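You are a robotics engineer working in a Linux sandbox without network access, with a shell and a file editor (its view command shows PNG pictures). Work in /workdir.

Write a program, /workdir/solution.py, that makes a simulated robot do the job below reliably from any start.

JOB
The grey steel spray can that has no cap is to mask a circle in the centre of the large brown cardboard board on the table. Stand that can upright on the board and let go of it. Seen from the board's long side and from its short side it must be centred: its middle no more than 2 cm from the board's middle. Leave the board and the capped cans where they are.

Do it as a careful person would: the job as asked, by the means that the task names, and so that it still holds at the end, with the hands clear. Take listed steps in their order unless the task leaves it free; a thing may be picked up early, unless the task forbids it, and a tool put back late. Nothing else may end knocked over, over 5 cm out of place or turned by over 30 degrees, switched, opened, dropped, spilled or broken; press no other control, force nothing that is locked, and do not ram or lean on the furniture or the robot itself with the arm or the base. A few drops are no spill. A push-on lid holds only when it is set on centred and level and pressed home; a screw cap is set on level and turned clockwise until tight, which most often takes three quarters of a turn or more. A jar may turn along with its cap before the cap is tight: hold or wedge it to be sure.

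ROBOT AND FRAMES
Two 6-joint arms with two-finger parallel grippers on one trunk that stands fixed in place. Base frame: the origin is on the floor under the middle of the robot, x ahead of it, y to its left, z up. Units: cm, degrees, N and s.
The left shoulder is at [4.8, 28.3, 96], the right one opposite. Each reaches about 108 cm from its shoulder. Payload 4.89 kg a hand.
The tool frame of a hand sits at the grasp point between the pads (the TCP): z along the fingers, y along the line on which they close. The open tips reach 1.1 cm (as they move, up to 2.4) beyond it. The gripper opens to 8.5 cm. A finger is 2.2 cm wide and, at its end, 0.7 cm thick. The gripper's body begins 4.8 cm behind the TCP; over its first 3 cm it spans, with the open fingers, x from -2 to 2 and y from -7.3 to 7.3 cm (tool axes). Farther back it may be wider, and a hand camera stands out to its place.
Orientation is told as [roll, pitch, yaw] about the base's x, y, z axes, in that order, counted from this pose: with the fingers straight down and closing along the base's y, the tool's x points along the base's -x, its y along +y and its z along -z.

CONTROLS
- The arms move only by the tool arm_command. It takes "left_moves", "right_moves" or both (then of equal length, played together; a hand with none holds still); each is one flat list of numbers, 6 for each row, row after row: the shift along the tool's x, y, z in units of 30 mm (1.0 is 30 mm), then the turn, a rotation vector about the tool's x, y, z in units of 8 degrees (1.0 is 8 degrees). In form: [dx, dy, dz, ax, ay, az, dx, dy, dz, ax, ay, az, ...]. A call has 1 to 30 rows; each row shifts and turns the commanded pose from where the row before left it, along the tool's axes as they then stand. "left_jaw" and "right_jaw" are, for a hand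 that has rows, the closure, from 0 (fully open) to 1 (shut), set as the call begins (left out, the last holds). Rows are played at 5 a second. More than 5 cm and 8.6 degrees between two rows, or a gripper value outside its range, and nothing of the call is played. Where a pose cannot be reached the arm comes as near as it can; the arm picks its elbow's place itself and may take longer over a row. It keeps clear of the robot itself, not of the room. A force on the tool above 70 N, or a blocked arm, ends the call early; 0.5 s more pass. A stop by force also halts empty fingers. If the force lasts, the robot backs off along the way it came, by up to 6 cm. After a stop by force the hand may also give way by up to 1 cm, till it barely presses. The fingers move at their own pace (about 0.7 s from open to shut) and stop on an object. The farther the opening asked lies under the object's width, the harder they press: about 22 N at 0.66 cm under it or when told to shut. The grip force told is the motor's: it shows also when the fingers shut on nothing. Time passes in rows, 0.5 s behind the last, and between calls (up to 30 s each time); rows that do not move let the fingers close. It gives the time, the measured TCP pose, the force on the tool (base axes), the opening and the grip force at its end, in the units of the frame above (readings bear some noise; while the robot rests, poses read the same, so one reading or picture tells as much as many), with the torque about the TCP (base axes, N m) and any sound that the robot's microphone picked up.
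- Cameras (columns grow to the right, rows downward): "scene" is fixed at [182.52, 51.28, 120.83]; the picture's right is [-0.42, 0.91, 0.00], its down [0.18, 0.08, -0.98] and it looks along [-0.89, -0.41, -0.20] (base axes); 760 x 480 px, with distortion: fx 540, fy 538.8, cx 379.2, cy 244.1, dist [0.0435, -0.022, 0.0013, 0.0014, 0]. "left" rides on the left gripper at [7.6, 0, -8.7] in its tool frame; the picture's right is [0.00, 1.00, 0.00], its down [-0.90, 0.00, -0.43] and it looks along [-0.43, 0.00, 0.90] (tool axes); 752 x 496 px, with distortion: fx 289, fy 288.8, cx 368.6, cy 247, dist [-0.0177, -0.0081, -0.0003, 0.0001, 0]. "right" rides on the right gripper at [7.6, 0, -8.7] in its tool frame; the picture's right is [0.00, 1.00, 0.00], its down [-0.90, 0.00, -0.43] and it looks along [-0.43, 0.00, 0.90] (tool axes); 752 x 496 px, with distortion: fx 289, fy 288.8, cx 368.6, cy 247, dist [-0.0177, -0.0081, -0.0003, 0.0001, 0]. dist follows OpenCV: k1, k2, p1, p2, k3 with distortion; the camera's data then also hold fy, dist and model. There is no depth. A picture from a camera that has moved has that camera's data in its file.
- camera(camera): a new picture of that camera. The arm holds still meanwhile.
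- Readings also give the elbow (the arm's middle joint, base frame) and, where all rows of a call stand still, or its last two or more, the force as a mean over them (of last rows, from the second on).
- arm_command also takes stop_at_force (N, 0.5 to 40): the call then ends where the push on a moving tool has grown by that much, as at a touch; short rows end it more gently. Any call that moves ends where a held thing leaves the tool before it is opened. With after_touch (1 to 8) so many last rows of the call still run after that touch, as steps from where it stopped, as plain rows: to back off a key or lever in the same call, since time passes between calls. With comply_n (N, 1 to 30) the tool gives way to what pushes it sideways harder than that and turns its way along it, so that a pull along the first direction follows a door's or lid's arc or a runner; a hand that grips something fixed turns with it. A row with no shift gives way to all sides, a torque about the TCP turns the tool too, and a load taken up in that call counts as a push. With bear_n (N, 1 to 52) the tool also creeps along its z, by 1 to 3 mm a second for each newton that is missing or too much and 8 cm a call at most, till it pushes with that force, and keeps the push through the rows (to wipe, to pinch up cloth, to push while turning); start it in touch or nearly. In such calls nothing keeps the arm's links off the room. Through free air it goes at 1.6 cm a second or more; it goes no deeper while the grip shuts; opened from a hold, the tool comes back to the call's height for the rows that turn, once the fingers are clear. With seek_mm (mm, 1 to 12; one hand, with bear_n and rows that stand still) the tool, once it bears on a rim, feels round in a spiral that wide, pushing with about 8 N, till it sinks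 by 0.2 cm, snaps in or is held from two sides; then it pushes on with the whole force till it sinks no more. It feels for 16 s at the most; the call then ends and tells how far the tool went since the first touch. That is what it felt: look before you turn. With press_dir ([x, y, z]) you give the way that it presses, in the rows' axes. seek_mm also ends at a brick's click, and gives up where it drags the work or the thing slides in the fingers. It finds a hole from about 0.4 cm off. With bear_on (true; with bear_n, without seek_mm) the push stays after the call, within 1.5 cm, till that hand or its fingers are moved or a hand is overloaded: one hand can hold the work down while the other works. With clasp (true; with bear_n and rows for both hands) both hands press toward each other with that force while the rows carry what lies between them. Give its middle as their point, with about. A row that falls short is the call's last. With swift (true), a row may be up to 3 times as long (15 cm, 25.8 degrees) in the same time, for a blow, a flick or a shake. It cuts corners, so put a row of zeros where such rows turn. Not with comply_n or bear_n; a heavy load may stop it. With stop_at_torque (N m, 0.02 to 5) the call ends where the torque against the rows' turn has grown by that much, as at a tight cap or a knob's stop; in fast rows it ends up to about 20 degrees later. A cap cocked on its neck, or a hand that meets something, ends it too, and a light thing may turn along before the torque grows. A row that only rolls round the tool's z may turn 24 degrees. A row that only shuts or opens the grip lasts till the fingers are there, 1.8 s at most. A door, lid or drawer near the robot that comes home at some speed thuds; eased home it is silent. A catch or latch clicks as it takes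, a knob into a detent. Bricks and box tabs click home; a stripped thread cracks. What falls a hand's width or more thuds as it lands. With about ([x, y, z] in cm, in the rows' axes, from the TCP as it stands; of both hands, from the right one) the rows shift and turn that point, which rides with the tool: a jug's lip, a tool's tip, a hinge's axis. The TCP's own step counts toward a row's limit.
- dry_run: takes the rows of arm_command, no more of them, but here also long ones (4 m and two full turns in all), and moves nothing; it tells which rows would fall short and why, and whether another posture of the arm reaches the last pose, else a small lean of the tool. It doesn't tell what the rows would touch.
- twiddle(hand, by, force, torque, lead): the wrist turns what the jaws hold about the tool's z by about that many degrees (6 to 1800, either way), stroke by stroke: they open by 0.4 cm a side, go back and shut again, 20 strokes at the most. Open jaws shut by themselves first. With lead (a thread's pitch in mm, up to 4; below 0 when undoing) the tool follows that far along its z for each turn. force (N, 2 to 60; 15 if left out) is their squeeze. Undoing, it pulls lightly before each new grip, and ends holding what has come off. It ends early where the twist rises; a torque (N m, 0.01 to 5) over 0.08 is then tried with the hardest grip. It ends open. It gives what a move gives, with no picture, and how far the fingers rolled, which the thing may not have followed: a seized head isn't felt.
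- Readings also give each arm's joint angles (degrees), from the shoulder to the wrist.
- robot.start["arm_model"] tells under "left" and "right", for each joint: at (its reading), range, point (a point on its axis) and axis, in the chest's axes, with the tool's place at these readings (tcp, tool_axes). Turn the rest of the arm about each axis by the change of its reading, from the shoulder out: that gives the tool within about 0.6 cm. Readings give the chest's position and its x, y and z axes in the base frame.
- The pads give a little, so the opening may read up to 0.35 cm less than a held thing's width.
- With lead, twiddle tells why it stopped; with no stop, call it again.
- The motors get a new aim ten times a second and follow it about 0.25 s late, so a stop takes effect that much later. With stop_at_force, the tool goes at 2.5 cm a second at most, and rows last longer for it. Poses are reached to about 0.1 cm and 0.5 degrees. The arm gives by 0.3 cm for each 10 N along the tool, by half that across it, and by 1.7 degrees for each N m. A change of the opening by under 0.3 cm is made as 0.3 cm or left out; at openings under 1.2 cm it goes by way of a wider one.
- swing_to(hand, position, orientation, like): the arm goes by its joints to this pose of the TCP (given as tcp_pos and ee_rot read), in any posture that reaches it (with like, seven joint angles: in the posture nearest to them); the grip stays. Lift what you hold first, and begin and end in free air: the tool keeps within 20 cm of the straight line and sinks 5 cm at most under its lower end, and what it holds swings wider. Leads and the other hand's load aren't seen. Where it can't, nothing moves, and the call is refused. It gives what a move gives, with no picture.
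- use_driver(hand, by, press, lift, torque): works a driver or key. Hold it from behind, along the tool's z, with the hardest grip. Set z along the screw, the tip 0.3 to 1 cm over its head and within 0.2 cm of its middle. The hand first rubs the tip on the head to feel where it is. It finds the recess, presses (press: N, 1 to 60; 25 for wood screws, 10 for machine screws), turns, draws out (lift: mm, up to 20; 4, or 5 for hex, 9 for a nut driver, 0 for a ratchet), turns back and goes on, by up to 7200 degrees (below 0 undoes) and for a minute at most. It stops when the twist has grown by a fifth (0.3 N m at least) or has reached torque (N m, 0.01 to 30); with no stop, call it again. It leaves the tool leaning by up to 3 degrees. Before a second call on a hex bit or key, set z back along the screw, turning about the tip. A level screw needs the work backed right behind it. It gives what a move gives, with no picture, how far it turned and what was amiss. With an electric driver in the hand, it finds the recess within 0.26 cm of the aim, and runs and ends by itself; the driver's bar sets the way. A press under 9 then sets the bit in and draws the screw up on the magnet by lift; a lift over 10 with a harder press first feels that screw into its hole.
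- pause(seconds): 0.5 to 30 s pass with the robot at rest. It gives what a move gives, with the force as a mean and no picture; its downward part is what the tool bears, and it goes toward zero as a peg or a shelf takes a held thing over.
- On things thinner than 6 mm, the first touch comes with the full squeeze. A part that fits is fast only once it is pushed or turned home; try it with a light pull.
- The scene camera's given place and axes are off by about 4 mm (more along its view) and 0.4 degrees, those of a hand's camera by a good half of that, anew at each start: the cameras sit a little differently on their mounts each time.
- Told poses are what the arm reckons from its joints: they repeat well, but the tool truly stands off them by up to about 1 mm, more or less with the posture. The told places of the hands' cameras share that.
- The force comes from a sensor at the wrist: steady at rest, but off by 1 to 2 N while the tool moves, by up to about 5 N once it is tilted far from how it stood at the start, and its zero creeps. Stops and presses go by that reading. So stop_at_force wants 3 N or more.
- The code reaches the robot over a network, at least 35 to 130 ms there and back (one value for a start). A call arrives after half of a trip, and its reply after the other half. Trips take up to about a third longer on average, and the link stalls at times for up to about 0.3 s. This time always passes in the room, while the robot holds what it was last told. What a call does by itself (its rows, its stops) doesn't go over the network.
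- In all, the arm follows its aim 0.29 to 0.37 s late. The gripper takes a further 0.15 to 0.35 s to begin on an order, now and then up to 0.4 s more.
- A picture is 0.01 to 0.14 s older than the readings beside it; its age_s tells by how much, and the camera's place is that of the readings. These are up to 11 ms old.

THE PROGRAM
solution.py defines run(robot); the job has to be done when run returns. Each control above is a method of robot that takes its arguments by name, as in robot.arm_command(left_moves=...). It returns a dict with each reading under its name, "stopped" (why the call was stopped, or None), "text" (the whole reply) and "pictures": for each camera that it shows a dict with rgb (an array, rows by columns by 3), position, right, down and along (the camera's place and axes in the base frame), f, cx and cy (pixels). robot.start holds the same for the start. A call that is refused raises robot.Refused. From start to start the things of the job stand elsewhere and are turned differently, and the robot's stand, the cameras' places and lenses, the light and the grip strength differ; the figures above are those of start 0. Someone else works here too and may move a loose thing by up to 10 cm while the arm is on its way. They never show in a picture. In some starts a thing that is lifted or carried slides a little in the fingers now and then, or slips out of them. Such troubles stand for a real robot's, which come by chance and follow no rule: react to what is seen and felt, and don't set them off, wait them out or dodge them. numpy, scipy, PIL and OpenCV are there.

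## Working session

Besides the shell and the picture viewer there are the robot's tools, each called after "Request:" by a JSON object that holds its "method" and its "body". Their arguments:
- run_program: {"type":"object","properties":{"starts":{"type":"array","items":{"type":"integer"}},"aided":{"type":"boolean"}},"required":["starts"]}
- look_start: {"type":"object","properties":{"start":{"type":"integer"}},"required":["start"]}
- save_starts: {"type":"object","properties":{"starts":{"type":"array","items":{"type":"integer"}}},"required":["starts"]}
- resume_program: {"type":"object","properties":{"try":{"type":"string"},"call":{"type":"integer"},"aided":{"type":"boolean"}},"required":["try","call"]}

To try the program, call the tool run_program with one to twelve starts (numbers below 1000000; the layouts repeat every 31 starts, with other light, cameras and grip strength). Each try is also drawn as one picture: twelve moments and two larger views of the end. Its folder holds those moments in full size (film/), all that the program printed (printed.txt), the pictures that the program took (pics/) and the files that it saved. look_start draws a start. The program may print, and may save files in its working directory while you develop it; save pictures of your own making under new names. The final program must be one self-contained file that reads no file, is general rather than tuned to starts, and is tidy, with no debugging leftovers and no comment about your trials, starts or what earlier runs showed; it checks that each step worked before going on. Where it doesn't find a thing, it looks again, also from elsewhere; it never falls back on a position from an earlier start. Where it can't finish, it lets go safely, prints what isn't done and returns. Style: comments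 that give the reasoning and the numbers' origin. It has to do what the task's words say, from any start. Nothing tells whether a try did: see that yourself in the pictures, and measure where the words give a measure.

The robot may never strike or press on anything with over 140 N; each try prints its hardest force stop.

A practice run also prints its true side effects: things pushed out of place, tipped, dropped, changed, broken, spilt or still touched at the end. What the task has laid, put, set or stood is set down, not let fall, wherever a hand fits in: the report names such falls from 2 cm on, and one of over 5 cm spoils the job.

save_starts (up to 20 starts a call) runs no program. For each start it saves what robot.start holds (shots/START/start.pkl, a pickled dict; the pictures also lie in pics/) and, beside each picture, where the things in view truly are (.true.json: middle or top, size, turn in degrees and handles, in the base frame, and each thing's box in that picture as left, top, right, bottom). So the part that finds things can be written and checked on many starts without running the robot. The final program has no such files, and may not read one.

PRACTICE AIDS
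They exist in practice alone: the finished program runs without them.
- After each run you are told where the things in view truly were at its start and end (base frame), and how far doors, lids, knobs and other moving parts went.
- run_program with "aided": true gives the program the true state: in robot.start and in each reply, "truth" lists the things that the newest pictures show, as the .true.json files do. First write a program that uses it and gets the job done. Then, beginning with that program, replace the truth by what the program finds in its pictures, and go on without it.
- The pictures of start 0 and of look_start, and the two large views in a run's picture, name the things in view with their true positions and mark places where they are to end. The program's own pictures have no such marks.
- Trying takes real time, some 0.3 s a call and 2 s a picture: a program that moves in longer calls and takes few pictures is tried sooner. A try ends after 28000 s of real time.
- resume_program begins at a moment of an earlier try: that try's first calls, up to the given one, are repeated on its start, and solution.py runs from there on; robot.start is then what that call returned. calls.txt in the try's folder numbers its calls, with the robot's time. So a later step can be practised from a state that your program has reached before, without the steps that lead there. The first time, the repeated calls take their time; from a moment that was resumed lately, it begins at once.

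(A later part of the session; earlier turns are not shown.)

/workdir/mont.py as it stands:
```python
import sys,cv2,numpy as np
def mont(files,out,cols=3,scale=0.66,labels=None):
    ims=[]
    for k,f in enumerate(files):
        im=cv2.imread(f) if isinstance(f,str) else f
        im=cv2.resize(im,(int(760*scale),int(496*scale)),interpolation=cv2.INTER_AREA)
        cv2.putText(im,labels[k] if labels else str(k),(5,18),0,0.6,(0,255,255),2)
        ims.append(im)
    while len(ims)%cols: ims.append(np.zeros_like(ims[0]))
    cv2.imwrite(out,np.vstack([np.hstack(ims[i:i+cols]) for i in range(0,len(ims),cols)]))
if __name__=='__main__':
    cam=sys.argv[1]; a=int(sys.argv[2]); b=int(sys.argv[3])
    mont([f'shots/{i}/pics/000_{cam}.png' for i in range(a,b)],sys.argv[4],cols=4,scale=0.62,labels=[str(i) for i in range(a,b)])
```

View /workdir/tmp/a.png

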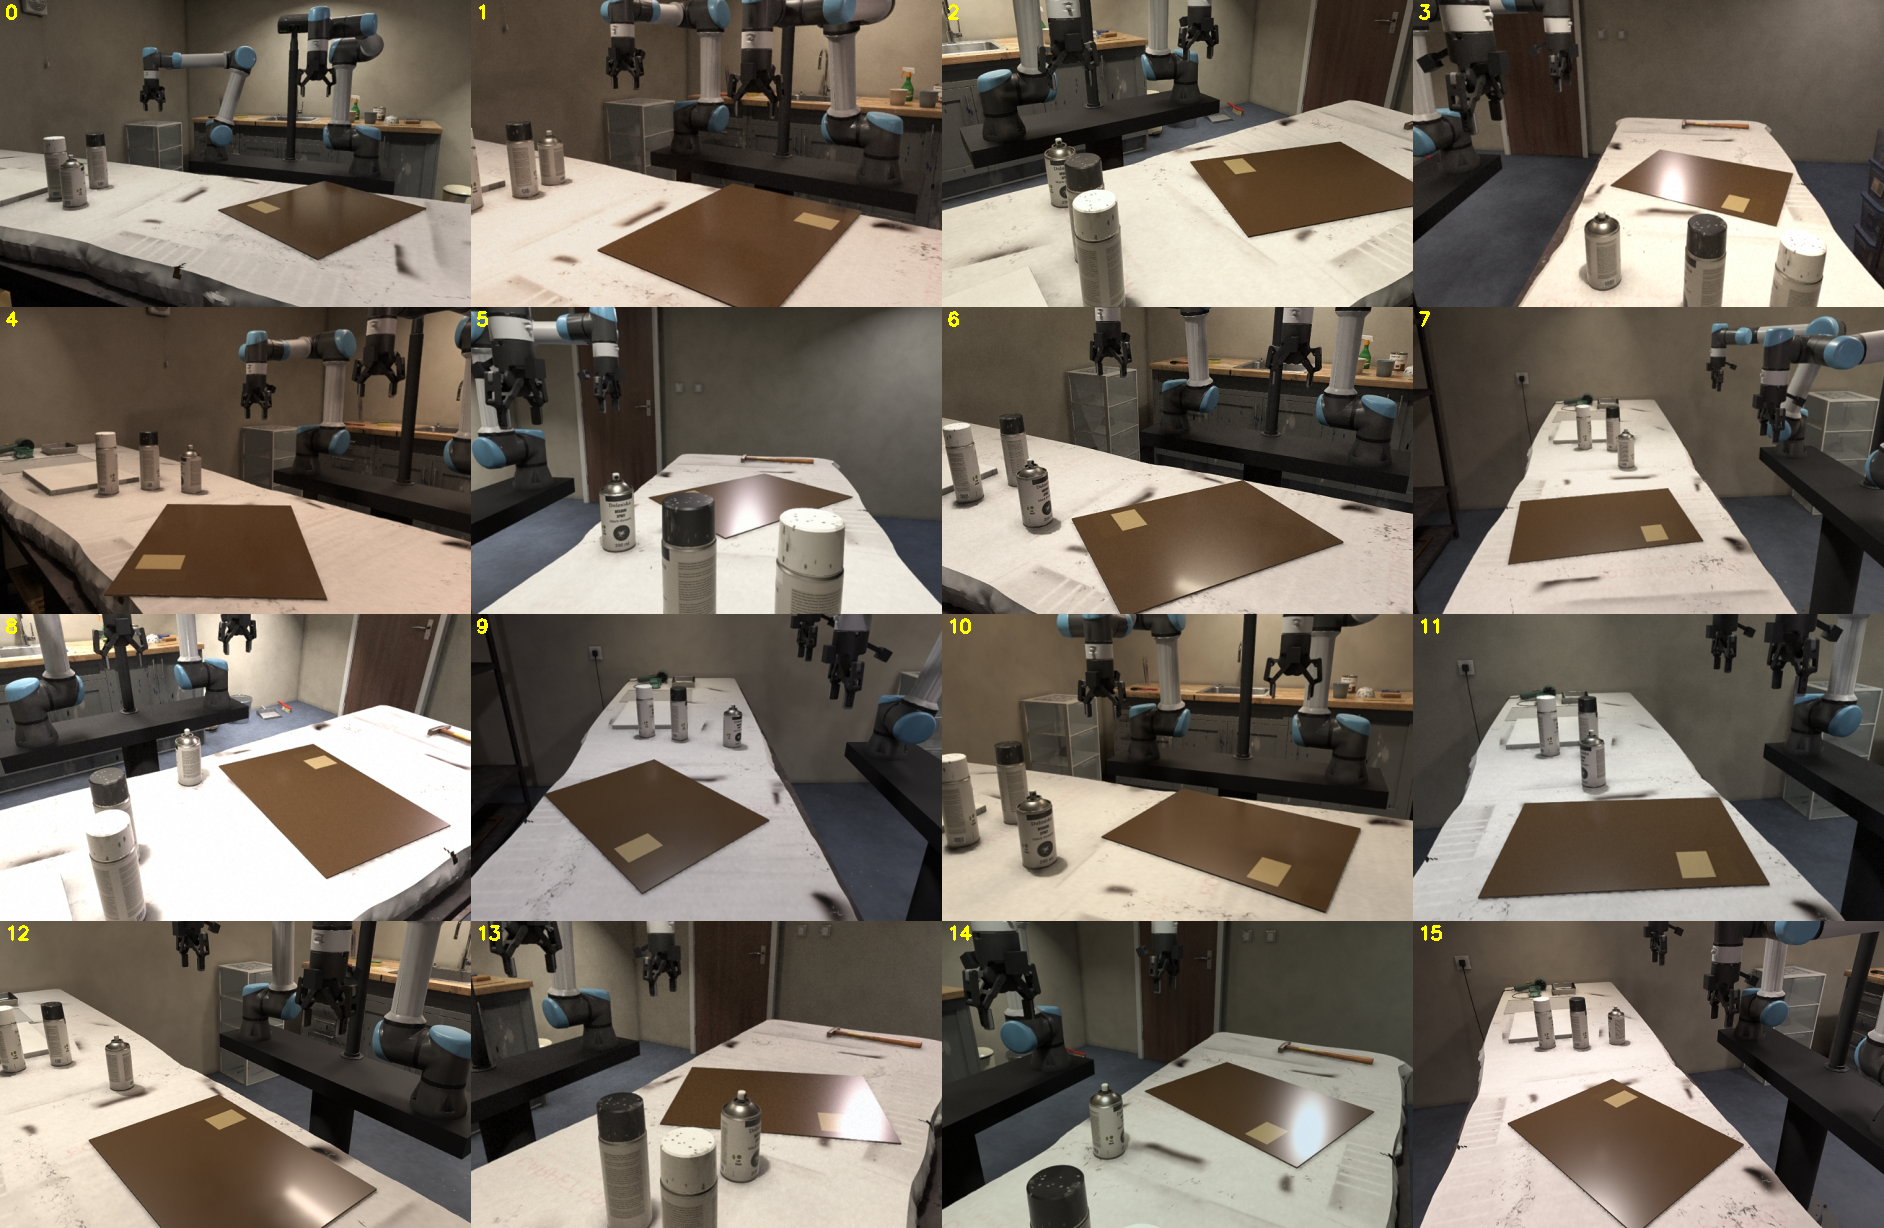

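View /workdir/tmp/b.png

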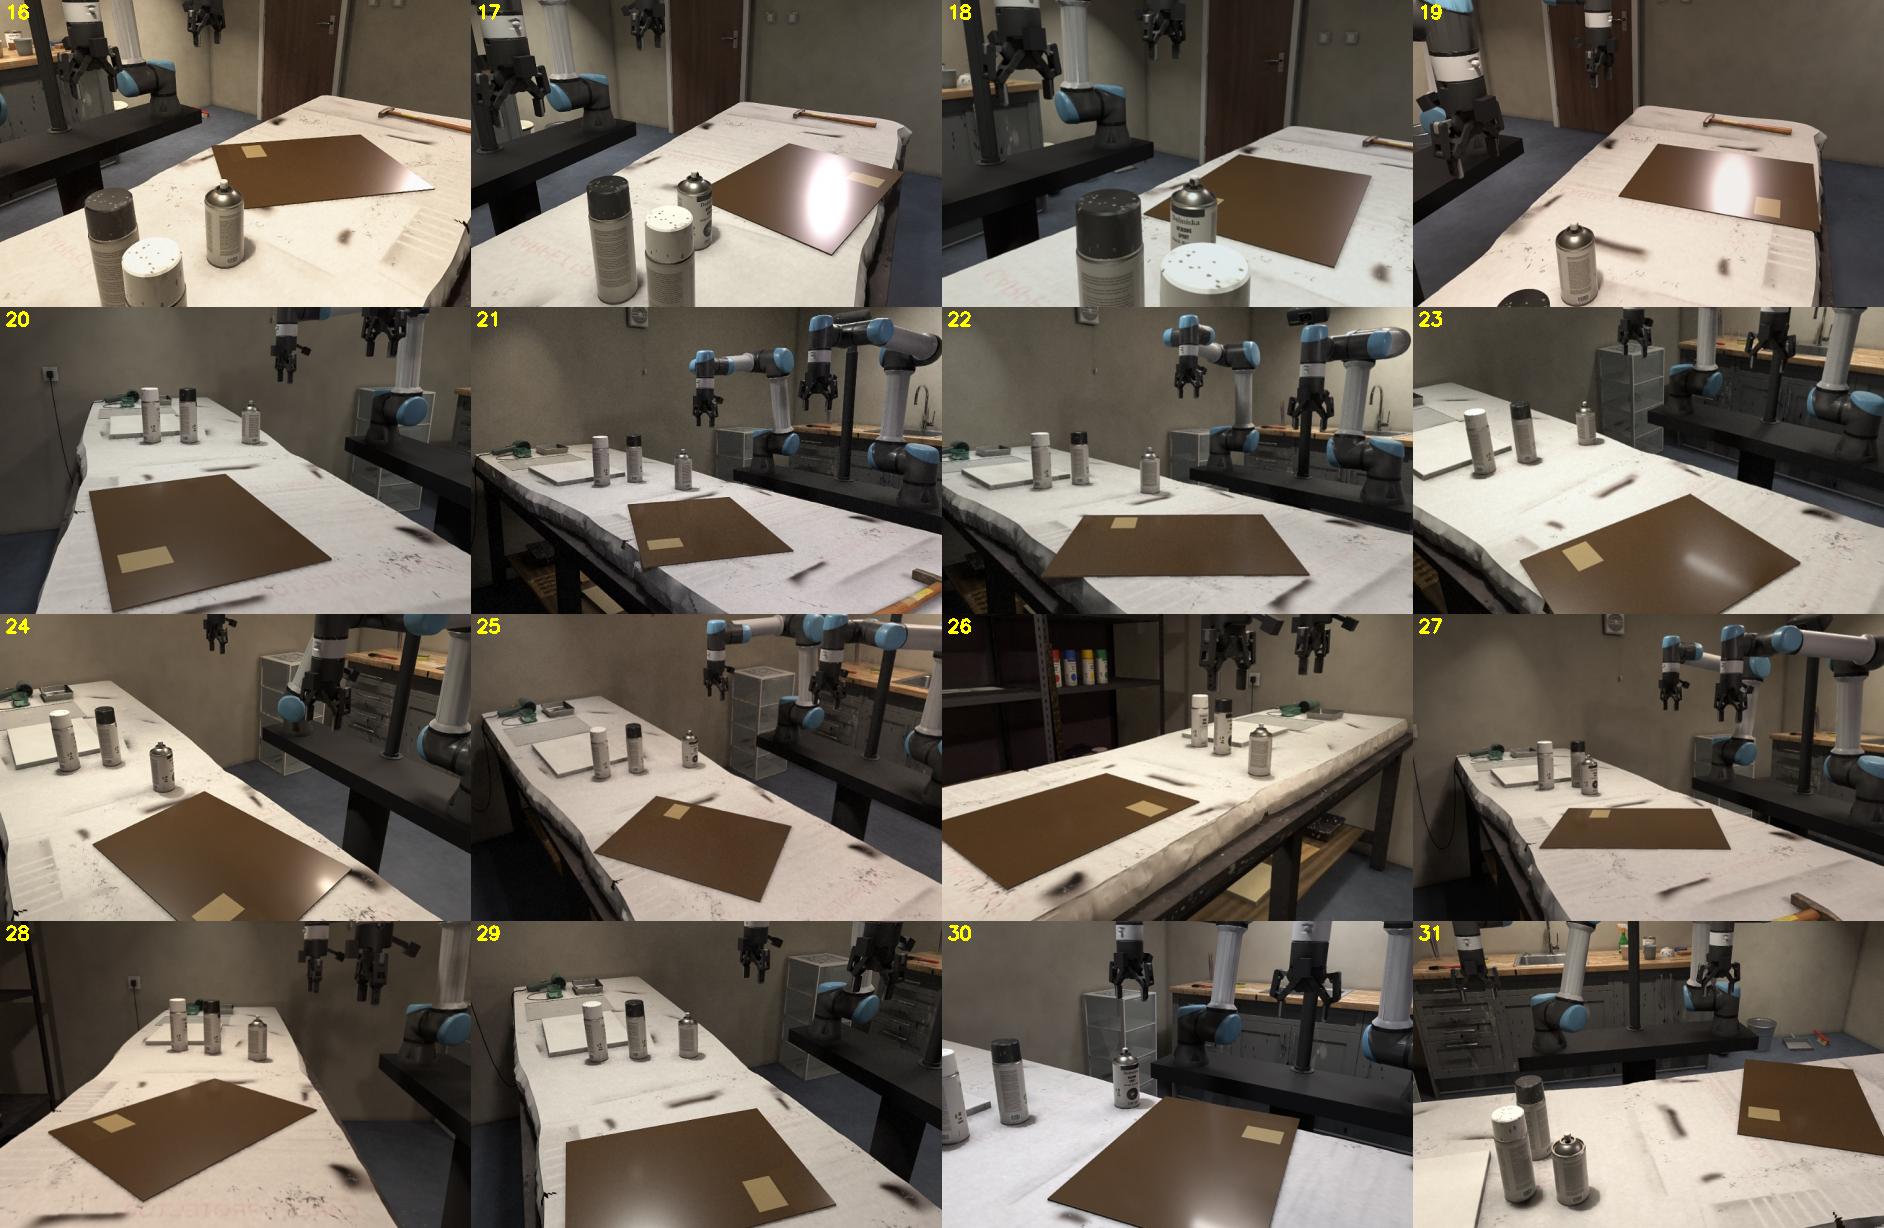

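```bash
cd /workdir; python3 mont.py right 0 12 tmp/a.png; python3 - <<'E'
import cv2
a=cv2.imread('shots/5/pics/000_scene.png'); b=cv2.imread('shots/18/pics/000_scene.png'); c=cv2.imread('shots/13/pics/000_scene.png')
import numpy as np
cv2.imwrite('tmp/b.png',np.hstack([cv2.resize(a[230:480,150:400],None,fx=3,fy=3,interpolation=cv2.INTER_CUBIC),cv2.resize(c[230:480,250:500],None,fx=3,fy=3,interpolation=cv2.INTER_CUBIC)]))
E
```

```text
(no output)
```

View /workdir/tmp/a.png

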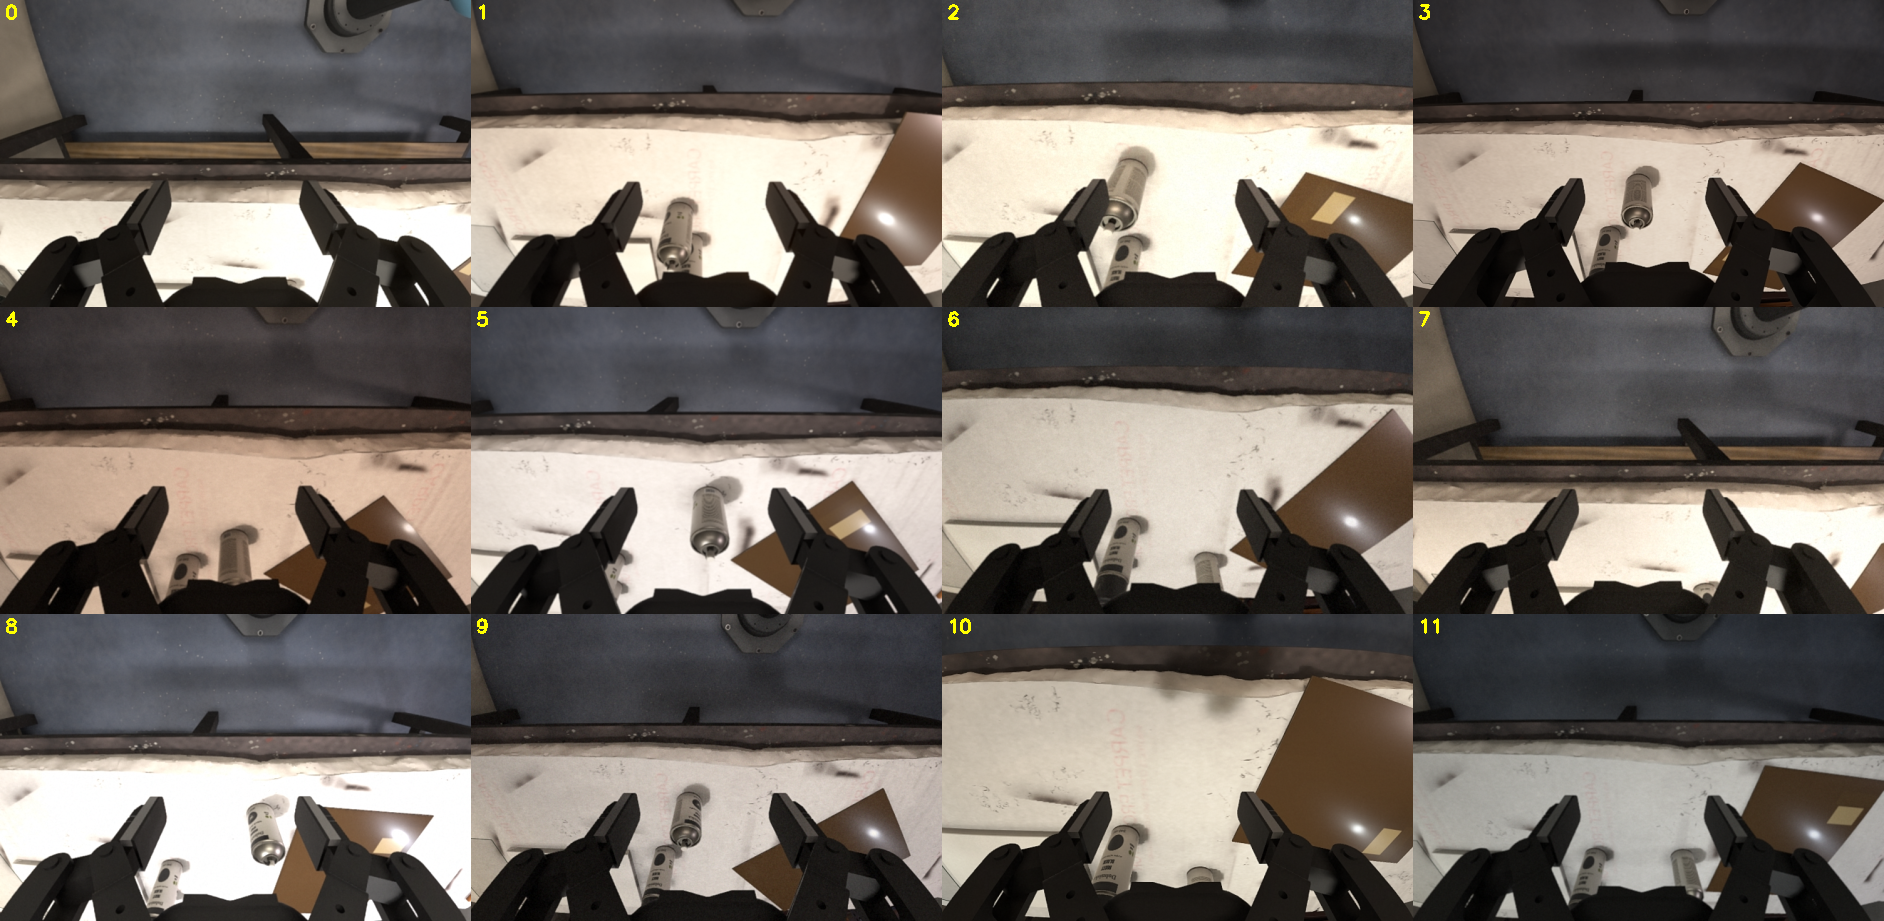

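View /workdir/tmp/b.png

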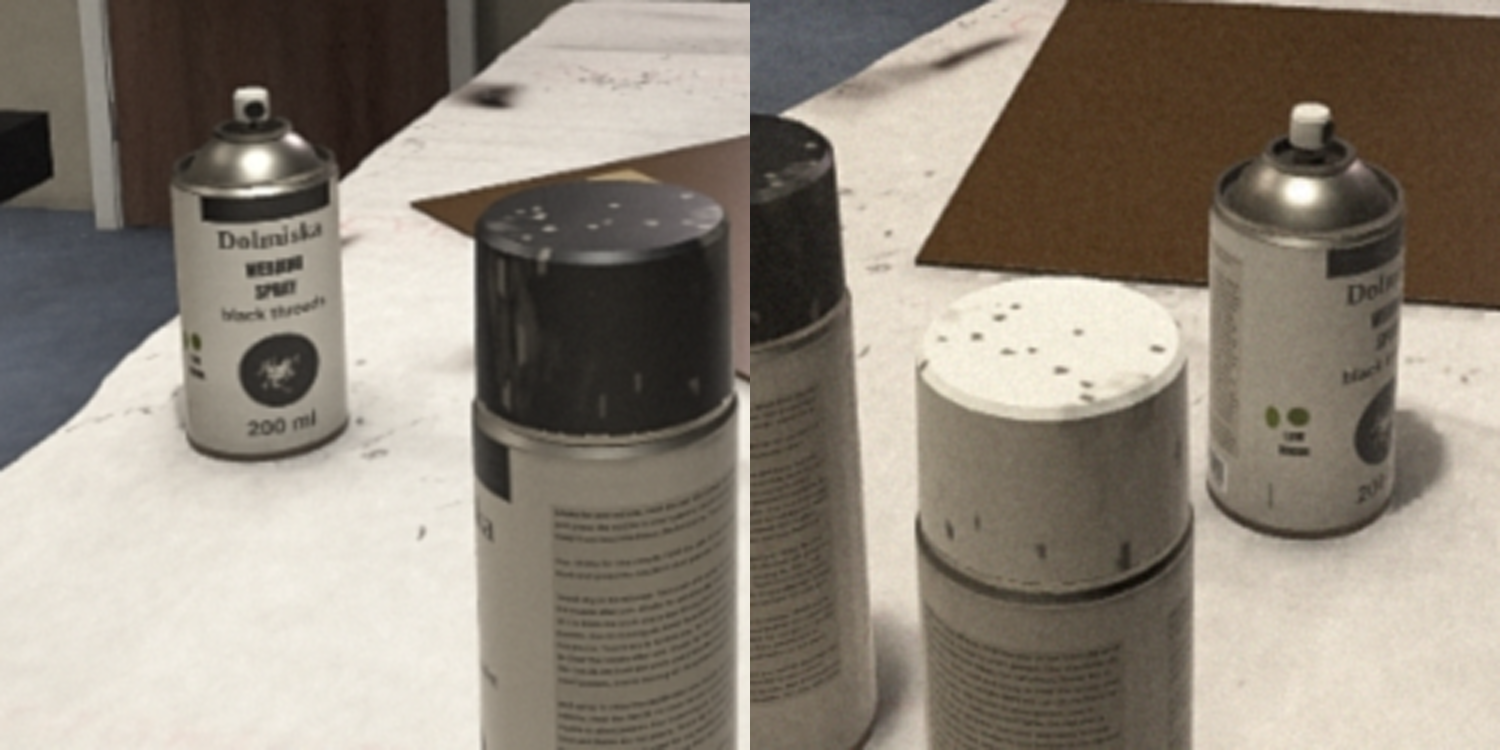

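```bash
cd /workdir; cat > solution.py <<'E'
import numpy as np, pickle
from scipy.spatial.transform import Rotation as Rot
R0=np.diag([-1.,1,-1])
def tool(tilt,yaw): return Rot.from_euler('xyz',[0,-tilt,yaw],degrees=True).as_matrix()@R0
def pose(r,h): return np.array(r[h+'_tcp_pos'],float),Rot.from_euler('xyz',r[h+'_ee_rot'],degrees=True).as_matrix()@R0
def nrows(a,b): return int(np.ceil(max(np.linalg.norm(b[0]-a[0])/4.0,np.degrees(Rot.from_matrix(a[1].T@b[1]).magnitude())/7,1)))
def rows(a,b,n):
    w=Rot.from_matrix(a[1].T@b[1]).as_rotvec()/n; R=a[1]; out=[]
    for i in range(n):
        out+=list(R.T@(b[0]-a[0])/n/3)+list(np.degrees(w)/8); R=R@Rot.from_rotvec(w).as_matrix()
    return [float(v) for v in out]
def run(robot):
    r=robot.start; log=[r]
    def go(r,L,Rr):
        a,b=pose(r,'left'),pose(r,'right'); n=max(nrows(a,L),nrows(b,Rr))
        r=robot.arm_command(left_moves=rows(a,L,n),right_moves=rows(b,Rr,n))
        print(r['text']); print(r.keys(), list(r.get('pictures',{})))
        return r
    P=lambda x,y,z,t,yaw:(np.array([x,y,z],float),tool(t,yaw))
    a,b=pose(r,'left'),pose(r,'right')
    r=go(r,(np.array([a[0][0],a[0][1],128]),a[1]),(np.array([b[0][0],b[0][1],128]),b[1]))
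    for L,Rr in [(P(66,24,138,22,0),P(62,-26,135,25,0)),(P(78,14,130,30,-50),P(76,-42,130,25,10))]:
        r=go(r,L,Rr)
        for c in ['left','right']:
            q=robot.camera(camera=c); log.append(q)
    print(q['text'])
    d=robot.dry_run(right_moves=rows(pose(r,'right'),P(120,-37,95,50,0),10)); print(d)
    pickle.dump(log,open('log.pkl','wb'))
E
```

```text
(no output)
```

Request:
{"method": "run_program", "body": {"starts": [0], "aided": true}}

```text
start 0: the program ran to its end; ended at 8 s after 8 calls; force stops 0; side effects: none; picture: runs/003_start0/film.png
truly, at the start (base frame, cm): webbing spray can middle [110.4, -37.4, 92.9], turned -124.0 degrees; cardboard backing board middle [83.6, 34.9, 86.2], turned -28.0 degrees
truly, at the end (base frame, cm): webbing spray can middle [110.4, -37.4, 92.9], turned -124.0 degrees; cardboard backing board middle [83.6, 34.9, 86.2], turned -28.0 degrees; spray can cap middle [93.5, -45.0, 103.4], turned -80.0 degrees; black spray can middle [93.5, -45.0, 94.3], turned -80.0 degrees; spray can cap middle [107.0, -48.5, 103.4], turned -105.0 degrees
's z of", 'chest position', 'chest axes', 'truth', 'pictures']) []
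time: 7.4
left_tcp_pos: [78.03, 14.0, 130.03]
left_ee_rot: [0.3, -30.1, -50.2]
left_force: [-1.2, 0.4, -1.1]
left_ft_torque: [-0.17, -0.15, 0.08]
left_gripper_width: 8.53
left_grasp_force: 0.0
left_joint angles: [4.7, 27.1, 0.0, 43.0, 92.4, 69.2, -41.3]
left_elbow: [25.2, 39.69, 133.8]
right_tcp_pos: [76.07, -42.0, 130.01]
right_ee_rot: [0.1, -25.1, 10.2]
right_force: [0.4, 0.1, 1.6]
right_ft_torque: [-0.04, 0.21, -0.05]
right_gripper_width: 8.53
right_grasp_force: 0.0
right_joint angles: [-14.7, 15.9, 0.0, 57.6, 96.5, 79.6, -22.8]
right_elbow: [17.49, -44.31, 136.91]
left joints allow a turn about the tool's z of: [130.0, -210.0]
right joints allow a turn about the tool's z of: [190.0, -150.0]
chest position: [0.01, -0.02, 95.99]
chest axes: [[1.0, -0.0001, -0.0001], [0.0001, 1.0, 0.0001], [0.0001, -0.0001, 1.0]]
dict_keys(['stopped', 'text', 'time', 'left_tcp_pos', 'left_ee_rot', 'left_force', 'left_ft_torque', 'left_gripper_width', 'left_grasp_force', 'left_joint angles', 'left_elbow', 'right_tcp_pos', 'right_ee_rot', 'right_force', 'right_ft_torque', 'right_gripper_width', 'right_grasp_force', 'right_joint angles', 'right_elbow', "left joints allow a turn about the tool's z of", "right joints allow a turn about the tool's z of", 'chest position', 'chest axes', 'truth', 'pictures']) []
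taken
{'stopped': None, 'text': 'right hand would fall short: row 9, 10 (row 9: joint 3 at its end (1 is at the shoulder); short by 5.4 cm and 2.0 degrees; no clear posture reaches the last pose from here)', 'right hand would fall short': 'row 9, 10 (row 9: joint 3 at its end (1 is at the shoulder); short by 5.4 cm and 2.0 degrees; no clear posture reaches the last pose from here)', 'truth': [{'name': 'webbing spray can', 'centre': [110.4, -37.4, 92.9], 'size': [6.9, 6.9, 13.8], 'yaw': -124.0, 'tilt': 0, 'foot_top_z': [86.0, 99.8]}, {'name': 'cardboard backing board', 'centre': [83.6, 34.9, 86.2], 'size': [50.6, 37.0, 0.4], 'yaw': -28.0, 'tilt': 0, 'foot_top_z': [86.0, 86.4]}, {'name': 'spray can cap', 'centre': [93.5, -45.0, 103.4], 'size': [6.4, 6.2, 4.2], 'yaw': -80.0, 'tilt': 0, 'foot_top_z': [101.3, 105.5]}, {'name': 'black spray can', 'centre': [93.5, -45.0, 94.3], 'size': [6.6, 6.6, 16.7], 'yaw': -80.0, 'tilt': 0, 'foot_top_z': [86.0, 102.7]}, {'name': 'spray can cap', 'centre': [107.0, -48.5, 103.4], 'size': [6.4, 6.2, 4.2], 'yaw': -105.0, 'tilt': 0, 'foot_top_z': [101.3, 105.5]}], 'pictures': {}}
```

```bash
cd /workdir; ls -R runs/003_start0 | head -40; cat runs/003_start0/calls.txt; python3 -c "
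from mont import mont; import glob
f=sorted(glob.glob('runs/003_start0/pics/*.png'))[-4:]; print(f)
mont(f,'tmp/a.png',cols=2,scale=1)"
```

```text
runs/003_start0:
calls.txt
film
film.png
log.pkl
pics
printed.txt
solution.py

runs/003_start0/film:
00_0s.png
01_0s.png
02_0s.png
03_7s.png
04_7s.png
05_7s.png
06_7s.png
07_7s.png
08_7s.png
09_8s.png
10_8s.png
11_8s.png

runs/003_start0/pics:
000_left.json
000_left.png
000_right.json
000_right.png
000_scene.json
000_scene.png
003_left.json
003_left.png
004_right.json
004_right.png
007_left.json
007_left.png
008_right.json
008_right.png
1 1.8 s arm_command
2 4.9 s arm_command
3 4.9 s camera
4 5.0 s camera
5 7.4 s arm_command
6 7.5 s camera
7 7.6 s camera
8 7.6 s dry_run
['runs/003_start0/pics/003_left.png', 'runs/003_start0/pics/004_right.png', 'runs/003_start0/pics/007_left.png', 'runs/003_start0/pics/008_right.png']
```

View /workdir/tmp/a.png

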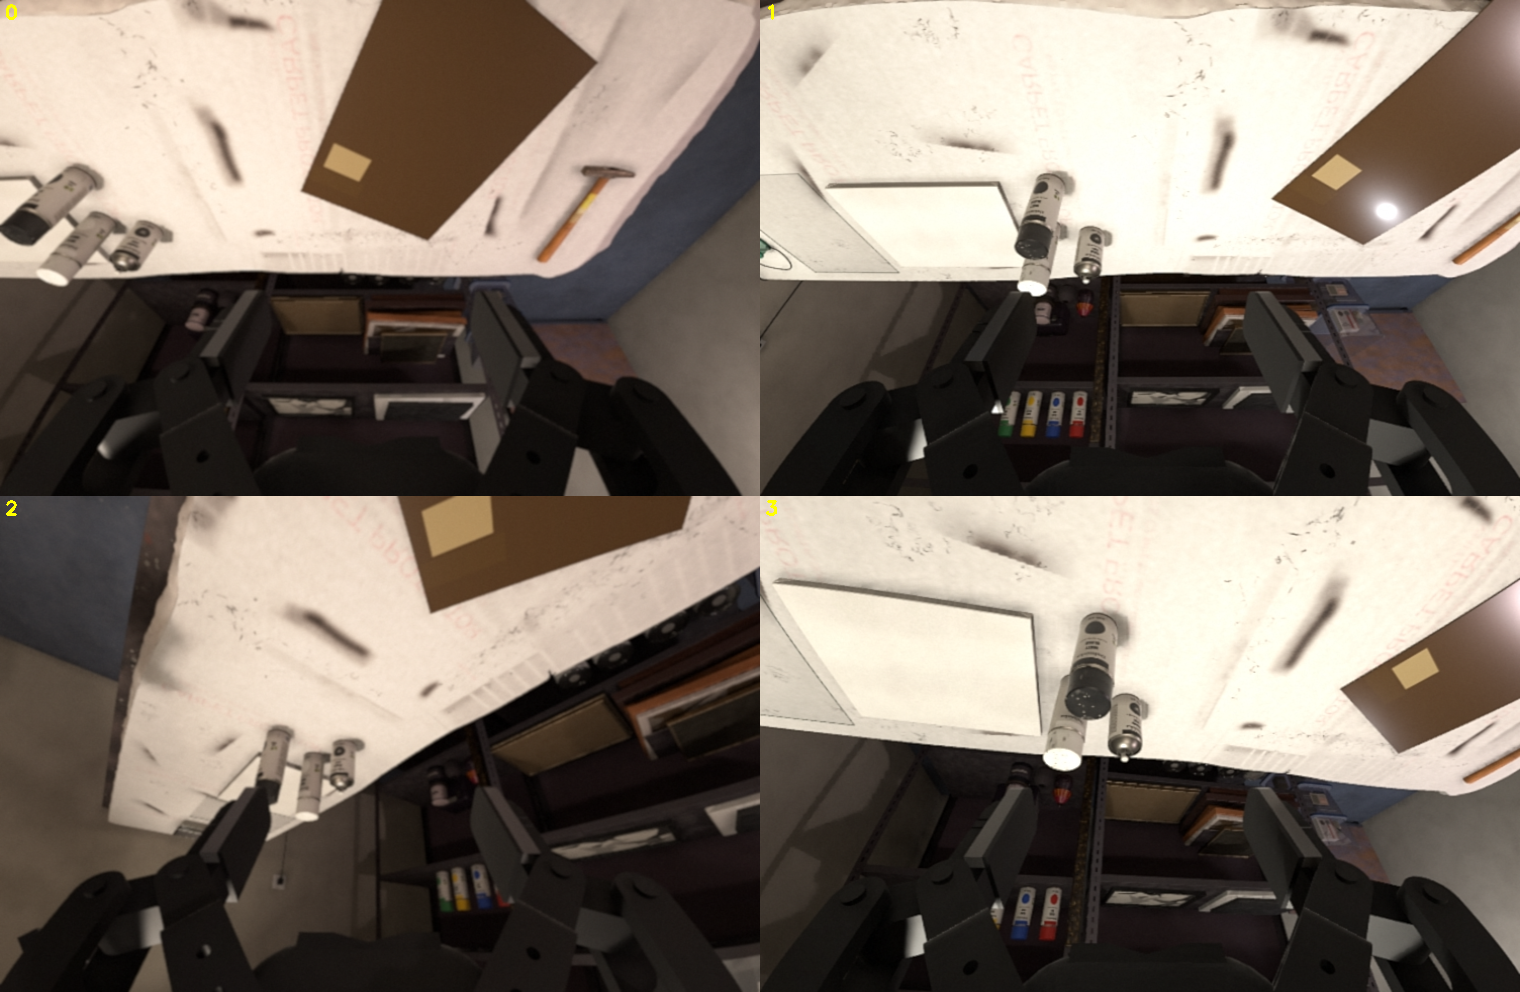

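```bash
cd /workdir; cat > kin0.py <<'E'
import numpy as np, pickle, json
from scipy.spatial.transform import Rotation as Rot
R0=np.diag([-1.,1,-1])
def tools(tilt,yaw,flip=False):
    R=Rot.from_euler('xyz',np.stack([0*tilt,-tilt,yaw],-1),degrees=True).as_matrix()@R0
    return R@np.diag([-1.,-1,1]) if flip else R
def ik(side,p,R,flip):
    s=1 if side=='left' else -1
    B=np.array([6,42*s,96.]); z=R[:,:,2]; W3=p-24.2*z; d=W3-B
    rho=np.hypot(d[:,0],d[:,1]); ang=np.arctan2(d[:,1],d[:,0])+s*np.arcsin(13.4/rho)
    u=np.stack([np.cos(ang),np.sin(ang),0*ang],-1); l=np.stack([-np.sin(ang),np.cos(ang),0*ang],-1); n=-s*l
    a=np.cross(z,l); a/=np.linalg.norm(a,axis=1)[:,None]
    if flip: a=-a
    W2=W3-10*a; W1=W2-12.7*n
    f=((W1-B)*u).sum(1); h=W1[:,2]-96; D=np.hypot(f,h)
    c=np.clip((D**2+42.5**2-39.2**2)/(2*D*42.5),-1,1); e=np.arctan2(h,f)+np.arccos(c)
    E=B+0.7*n+42.5*(np.cos(e)[:,None]*u+np.sin(e)[:,None]*[0,0,1])
    return dict(E=E,W1=W1,W2=W2,W3=W3,n=n,a=a,slack=81.7-D)
G=[((0,0,zz),4.0) for zz in (-11,-13,-15,-17,-19,-21,-23,-25,-27)]+[((7.6,0,-9.7),3.3),((4.5,0,-11),2.5)]
for sy in(-1,1): G+=[((0,sy*4.3,0.3),1.1),((0,sy*4.5,-1.5),1.4),((0,sy*5.0,-3.5),1.9),((0,sy*5.2,-5.5),2.3),((0,sy*5.2,-7.2),2.3),((0,sy*3.5,-9),2.5)]
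GP=np.array([g[0] for g in G],float); GR=np.array([g[1] for g in G])
def spheres(k,p,R):
    P=[p[:,None]+np.einsum('nij,mj->nmi',R,GP)]; r=[GR]
    def seg(a,b,rad,m):
        t=np.linspace(0,1,m)[None,:,None]; P.append(a[:,None]*(1-t)+b[:,None]*t); r.append(np.full(m,rad))
    seg(k['E'],k['W1'],4,16); seg(k['W1']-2*k['n'],k['W2'],4,8); seg(k['W2']-k['a'],k['W3']+k['a'],4,7)
    return np.concatenate(P,1),np.concatenate(r)
def clear(P,r,cans):
    c=(P[...,2]-86-r).min(1)
    for x,y in cans:
        dr=np.hypot(P[...,0]-x,P[...,1]-y)-3.3; dz=P[...,2]-105.5
        d=np.where((dr>0)&(dz>0),np.hypot(dr,dz),np.maximum(dr,dz))-r
        c=np.minimum(c,d.min(1))
    return c
if __name__=='__main__':
  for i in range(31):
    T={}
    for j in (i,i+31):
      for c in ['left','right','scene']:
        try:
            for t in json.load(open(f'shots/{j}/pics/000_{c}.true.json'))['things']: T[t['name']]=t
        except FileNotFoundError: pass
    can=T['webbing spray can']['centre']
    if i==0: bl=(93.5,-45)
    elif 'black spray can' in T: bl=T['black spray can']['centre'][:2]
    else: continue
    cans=[bl,(bl[0]+13.5,bl[1]-3.5)]
    for flip in (False,True):
        t,y,h,b=[v.ravel() for v in np.meshgrid(np.arange(40,91,5.) if flip else np.arange(40,71,5.),np.arange(-60,61,5.),[7,8,9],[0,.5,1])]
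        R=tools(t,y,flip); p=np.stack([can[0]-b*np.cos(np.radians(y)),can[1]-b*np.sin(np.radians(y)),86+h],-1)
        k=ik('right',p,R,flip); c=clear(*spheres(k,p,R),cans); c[k['slack']<0.4]=-99
        j=np.argmax(c); print(i,can[:2],bl,flip,'clear %.1f t %d yaw %d h %d b %.1f slack %.1f'%(c[j],t[j],y[j],h[j],b[j],k['slack'][j])) if c[j]<4 else 0
E
python3 kin0.py
```

```text
0 [110.4, -37.4] (93.5, -45) False clear 2.4 t 65 yaw -15 h 9 b 1.0 slack 4.2
0 [110.4, -37.4] (93.5, -45) True clear 1.5 t 90 yaw -5 h 7 b 1.0 slack 2.9
```

```bash
cd /workdir; cat > prof.py <<'E'
import numpy as np,pickle,cv2
def proj(c,P):
    d=P-c['position']; z=d@c['along']; x=d@c['right']/z; y=d@c['down']/z
    k1,k2,p1,p2,k3=c['dist']; r=x*x+y*y; g=1+r*(k1+r*(k2+r*k3))
    return c['f']*(x*g+2*p1*x*y+p2*(r+2*x*x))+c['cx'], c['fy']*(y*g+p1*(r+2*y*y)+2*p2*x*y)+c['cy']
out=[]
for i,xy in [(5,(71.7,-18.2)),(30,(65.9,-27.6)),(30,(88.5,-45)),(4,(107,-43.5))]:
    c=pickle.load(open(f'shots/{i}/start.pkl','rb'))['pictures']['scene']
    e=c['position'][:2]-xy; e/=np.linalg.norm(e); t=np.array([-e[1],e[0],0])
    S=36;T,H=np.meshgrid(np.arange(-5,5,1/S),np.arange(21,-2,-1/S))
    P=np.array([*xy,86])+T[...,None]*t+H[...,None]*np.array([0,0,1.])
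    u,v=proj(c,P); im=cv2.remap(c['rgb'][...,::-1].copy(),u.astype('f4'),v.astype('f4'),cv2.INTER_CUBIC)
    im=(255*(im/255)**0.7).astype('u1')
    for h in range(0,21): 
        cv2.line(im,(0,(21-h)*S),(359,(21-h)*S),(0,0,255),1) if h in(0,11,12,13,14,15,16,19,20) else 0; cv2.putText(im,str(h),(2,(21-h)*S),0,.45,(255,0,0),1)
    for x in range(1,10): cv2.line(im,(x*S,0),(x*S,15),(0,255,0),1)
    out.append(im)
cv2.imwrite('tmp/a.png',np.hstack(out))
E
python3 prof.py
```

```text
(no output)
```

View /workdir/tmp/a.png

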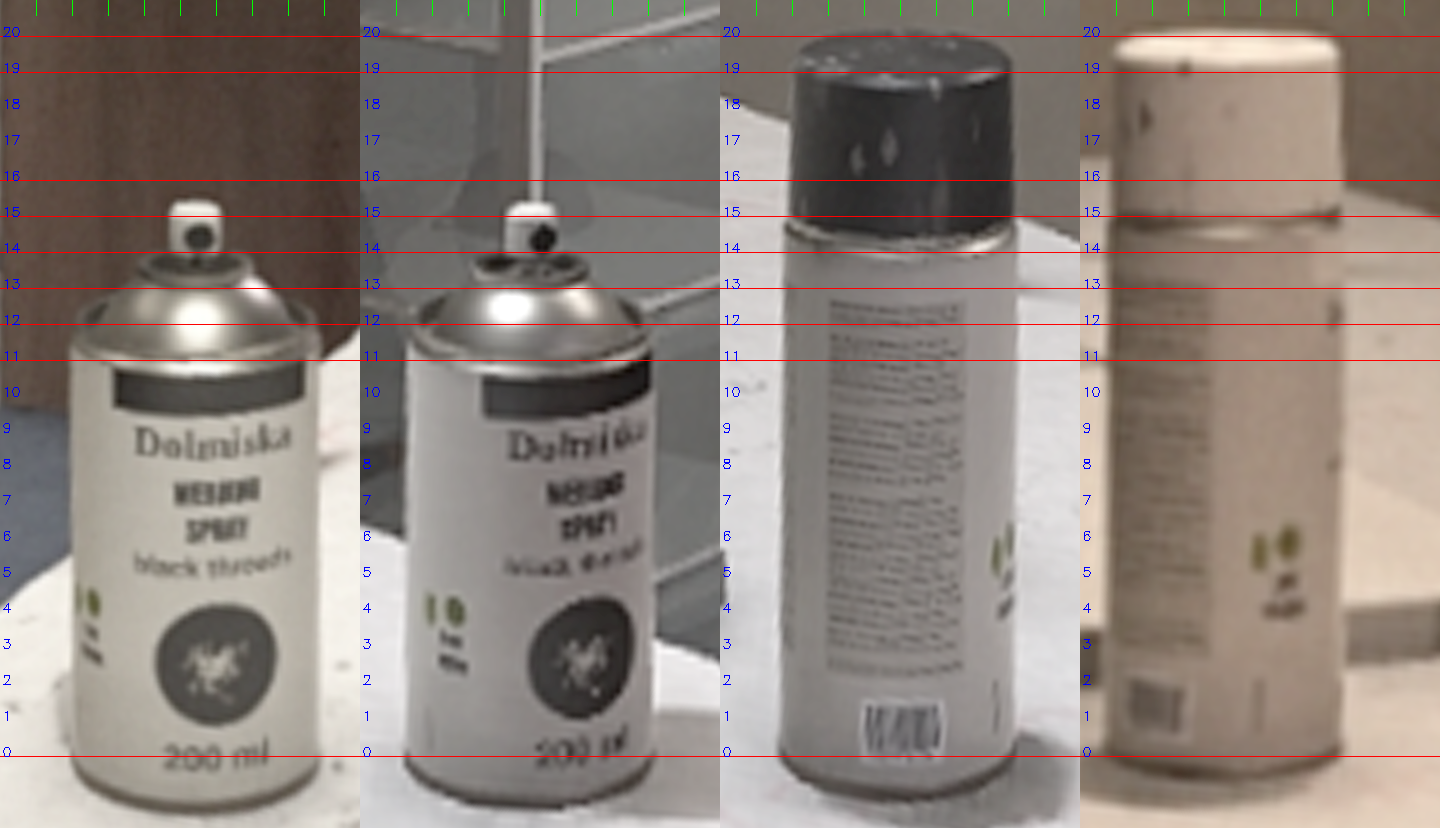

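```bash
cd /workdir; df -h . | tail -1; mkdir -p src; cat > src/head.py <<'E'
import itertools

import cv2
import numpy as np
from scipy.spatial.transform import Rotation

UP = np.array([0.0, 0.0, 1.0])
HANDS = ("left", "right")
TABLE_Z = 86.0
CAN_RADIUS, CAN_TOP = 3.45, 15.5
CAPPED_RADIUS, CAPPED_TOP = 3.3, 19.5
BOARD_HALF = np.array([25.3, 18.5])
BOARD_THICK = 0.4


class Setback(Exception):
    """A step did not work out; the job goes on from a fresh look."""


def unit(v):
    return v / np.linalg.norm(v, axis=-1, keepdims=True)


def heading(degrees):
    a = np.radians(degrees)
    return np.stack([np.cos(a), np.sin(a), 0 * a], -1)

E
cat > src/plan.py <<'E'

FINGERS_DOWN = np.diag([-1.0, 1.0, -1.0])
GRIP_HEIGHT = 9.5
CARRY_LIFT = 3.0


def tool_axes(poses):
    poses = np.asarray(poses, float)
    angles = np.stack([0 * poses[..., 3], -poses[..., 3], poses[..., 4]], -1)
    return Rotation.from_euler("xyz", angles, degrees=True).as_matrix() @ FINGERS_DOWN


def sampled(waypoints, per_leg=8):
    w = np.asarray(waypoints, float)
    return np.vstack([np.linspace(a, b, per_leg) for a, b in zip(w, w[1:])])


HAND_BALLS = np.array(
    [(0, 0, z, 4.0) for z in range(-27, -10, 2)]
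    + [(7.6, 0, -9.7, 3.3), (4.5, 0, -11, 2.5)]
    + [(0, side * y, z, r) for side in (-1, 1) for y, z, r in
       [(4.3, 0.3, 1.1), (4.5, -1.5, 1.4), (5.0, -3.5, 1.9), (5.2, -5.5, 2.3), (5.2, -7.2, 2.3), (3.5, -9, 2.5)]])


class Arm:
    def __init__(self, start, hand):
        model = start["arm_model"][hand]
        point, axis = np.array(model["point"]), np.array(model["axis"])
        across = axis[1]
        self.hand = hand
        self.base = point[0] + start["chest position"]
        self.upper, self.fore = (np.linalg.norm(np.cross(point[j] - point[i], across)) for i, j in [(1, 3), (3, 4)])
        self.offset = (point[5] - point[0]) @ across
        self.plane = (point[4] - point[0]) @ across
        self.wrist = (point[6] - point[5]) @ axis[5]
        self.tool = np.linalg.norm(model["tcp"] - point[5] - self.wrist * axis[5])

    def bearing(self, place):
        dx, dy = place[:2] - self.base[:2]
        return np.degrees(np.arctan2(dy, dx) - np.arcsin(self.offset / np.hypot(dx, dy)))

    def margins(self, poses, others):
        axes = tool_axes(poses)
        tcp, fingers = poses[:, :3], axes[:, :, 2]
        wrist3 = tcp - self.tool * fingers
        yaw = self.bearing(wrist3.T.copy()) if False else np.array([self.bearing(w) for w in wrist3])
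        ahead, across = heading(yaw), heading(yaw + 90)
        link = unit(np.cross(fingers, across))
        wrist2 = wrist3 - self.wrist * link
        wrist1 = wrist2 - (self.offset - self.plane) * across
        out, rise = np.sum((wrist1 - self.base) * ahead, 1), wrist1[:, 2] - self.base[2]
        span = np.hypot(out, rise)
        bend = np.arccos(np.clip((span ** 2 + self.upper ** 2 - self.fore ** 2) / (2 * span * self.upper), -1, 1))
        slope = (np.arctan2(rise, out) + bend)[:, None]
        elbow = self.base + self.plane * across + self.upper * (np.cos(slope) * ahead + np.sin(slope) * UP)
        tubes = [np.linspace(elbow, wrist1, 16, axis=1),
                 np.linspace(wrist1 - 2 * np.sign(self.offset) * across, wrist2, 8, axis=1),
                 np.linspace(wrist2 - link, wrist3 + link, 7, axis=1)]
        balls = np.concatenate([tcp[:, None] + HAND_BALLS[:, :3] @ axes.transpose(0, 2, 1)] + tubes, axis=1)
        radii = np.concatenate([HAND_BALLS[:, 3], np.full(31, 4.0)])
        gap = np.inf
        for foot in others:
            aside = np.linalg.norm(balls[..., :2] - foot[:2], axis=-1) - CAPPED_RADIUS
            above = balls[..., 2] - foot[2] - CAPPED_TOP
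            away = np.where((aside > 0) & (above > 0), np.hypot(aside, above), np.maximum(aside, above))
            gap = min(gap, np.min(away - radii))
        return self.upper + self.fore - span.max(), gap

    def rating(self, poses, others):
        slack, gap = self.margins(poses, others)
        return min(slack, 4.0) / 2 + min(gap, 5.0) if slack > 0.5 and gap > 0.5 else -np.inf

    def lookout(self, foot):
        yaw = self.bearing(foot)
        back = max(14.0, np.linalg.norm((foot - self.base)[:2]) - 88.0)
        return np.array([*(foot - back * heading(yaw) + 30.0 * UP), 25.0, yaw])

    def plan_reach(self, foot, others, grips):
        best = (-np.inf, None)
        for (tilt, short), turn, back in itertools.product(grips, range(-40, 41, 5), (6.0, 2.0)):
            yaw = self.bearing(foot) + turn
            way = [self.lookout(foot), holding(foot + 10.0 * UP - back * heading(yaw), tilt, short, yaw),
                   holding(foot, tilt, short, yaw)]
            value = self.rating(sampled(way), others) - abs(turn) / 60 - abs(tilt - 50) / 40 - short - abs(back - 6) / 10
            if value > best[0]:
                best = (value, Reach(tilt, short, yaw, way))
        return best

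    def plan_carry(self, foot, goal, pick, place, others):
        best = (-np.inf, None)
        detours = [(goal - foot) / 2] + [d * heading(a) for d in (12, 20) for a in range(0, 360, 30)]
        for detour in detours:
            feet = sampled([foot, foot + detour, goal], 12)
            feet[:, 2] = foot[2] + CARRY_LIFT
            run = np.concatenate([[0], np.cumsum(np.linalg.norm(np.diff(feet, axis=0), axis=1))])
            turns = np.interp(run, [0, run[-1]], [pick.yaw - self.bearing(foot), place.yaw - self.bearing(goal)])
            way = np.array([holding(f, pick.tilt, pick.short, self.bearing(f) + t) for f, t in zip(feet, turns)])
            gap = min([np.linalg.norm((feet - o)[:, :2], axis=1).min() - CAN_RADIUS - CAPPED_RADIUS for o in others] + [5.0])
            value = self.rating(way, others) + gap - (run[-1] - np.linalg.norm(goal - foot)) / 20
            if gap > 0.5 and value > best[0]:
                best = (value, way)
        return best

    def plan_transfer(self, foot, goal, others):
        best = (-np.inf, None)
        for grip in itertools.product((50, 55, 60, 65), (0.6, 1.0)):
            (a, pick), (b, place) = (self.plan_reach(p, others, [grip]) for p in (foot, goal))
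            if min(a, b) > best[0]:
                c, carry = self.plan_carry(foot, goal, pick, place, others)
                if carry is not None:
                    best = (min(a, b), Transfer(self, pick, carry, place))
        return best


def holding(foot, tilt, short, yaw):
    return np.array([*(foot + GRIP_HEIGHT * UP - short * heading(yaw)), tilt, yaw])


from collections import namedtuple
Reach = namedtuple("Reach", "tilt short yaw way")
Transfer = namedtuple("Transfer", "arm pick carry place")
E
cat src/head.py src/plan.py > tmp/pl.py; cat > tmp/t1.py <<'E'
import sys; sys.path.insert(0,'tmp')
from pl import *
import pickle,json,time
for i in range(31):
    s=pickle.load(open(f'shots/{i}/start.pkl','rb'))
    T={}
    for j in (i,i+31):
      for c in ['left','right','scene']:
        try:
            for t in json.load(open(f'shots/{j}/pics/000_{c}.true.json'))['things']: T[t['name']]=t
        except FileNotFoundError: pass
    can=np.array([*T['webbing spray can']['centre'][:2],86]); g=np.array([*T['cardboard backing board']['centre'][:2],86.4])
    bl=(93.5,-45) if i==0 else T['black spray can']['centre'][:2] if 'black spray can' in T else (93.5,-40)
    others=[np.array([*bl,86]),np.array([bl[0]+13.5,bl[1]-3.5,86])]
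    t=time.time(); o=[]
    for h in HANDS:
        A=Arm(s,h)
        v,p=A.plan_transfer(can,g,others)
        o.append((h,round(v,1),p and (p.pick.tilt,p.pick.short,round(p.pick.yaw-A.bearing(can)))))
    v,p=A.plan_transfer(can,np.array([88,0,86.]),others)
    print(i,can[:2],g[:2],o,'relay %.1f'%v,p.pick[:2],round(p.pick.yaw-A.bearing(can)),'%.1fs'%(time.time()-t))
print(vars(A))
E
python3 tmp/t1.py | sed 's/np.float64//g'
```

```text
/dev/vda        252G  1.6G   80G   2% /Traceback (most recent call last):
  File "/workdir/tmp/t1.py", line 21, in <module>
    print(i,can[:2],g[:2],o,'relay %.1f'%v,p.pick[:2],round(p.pick.yaw-A.bearing(can)),'%.1fs'%(time.time()-t))
                                           ^^^^^^
AttributeError: 'NoneType' object has no attribute 'pick'
```

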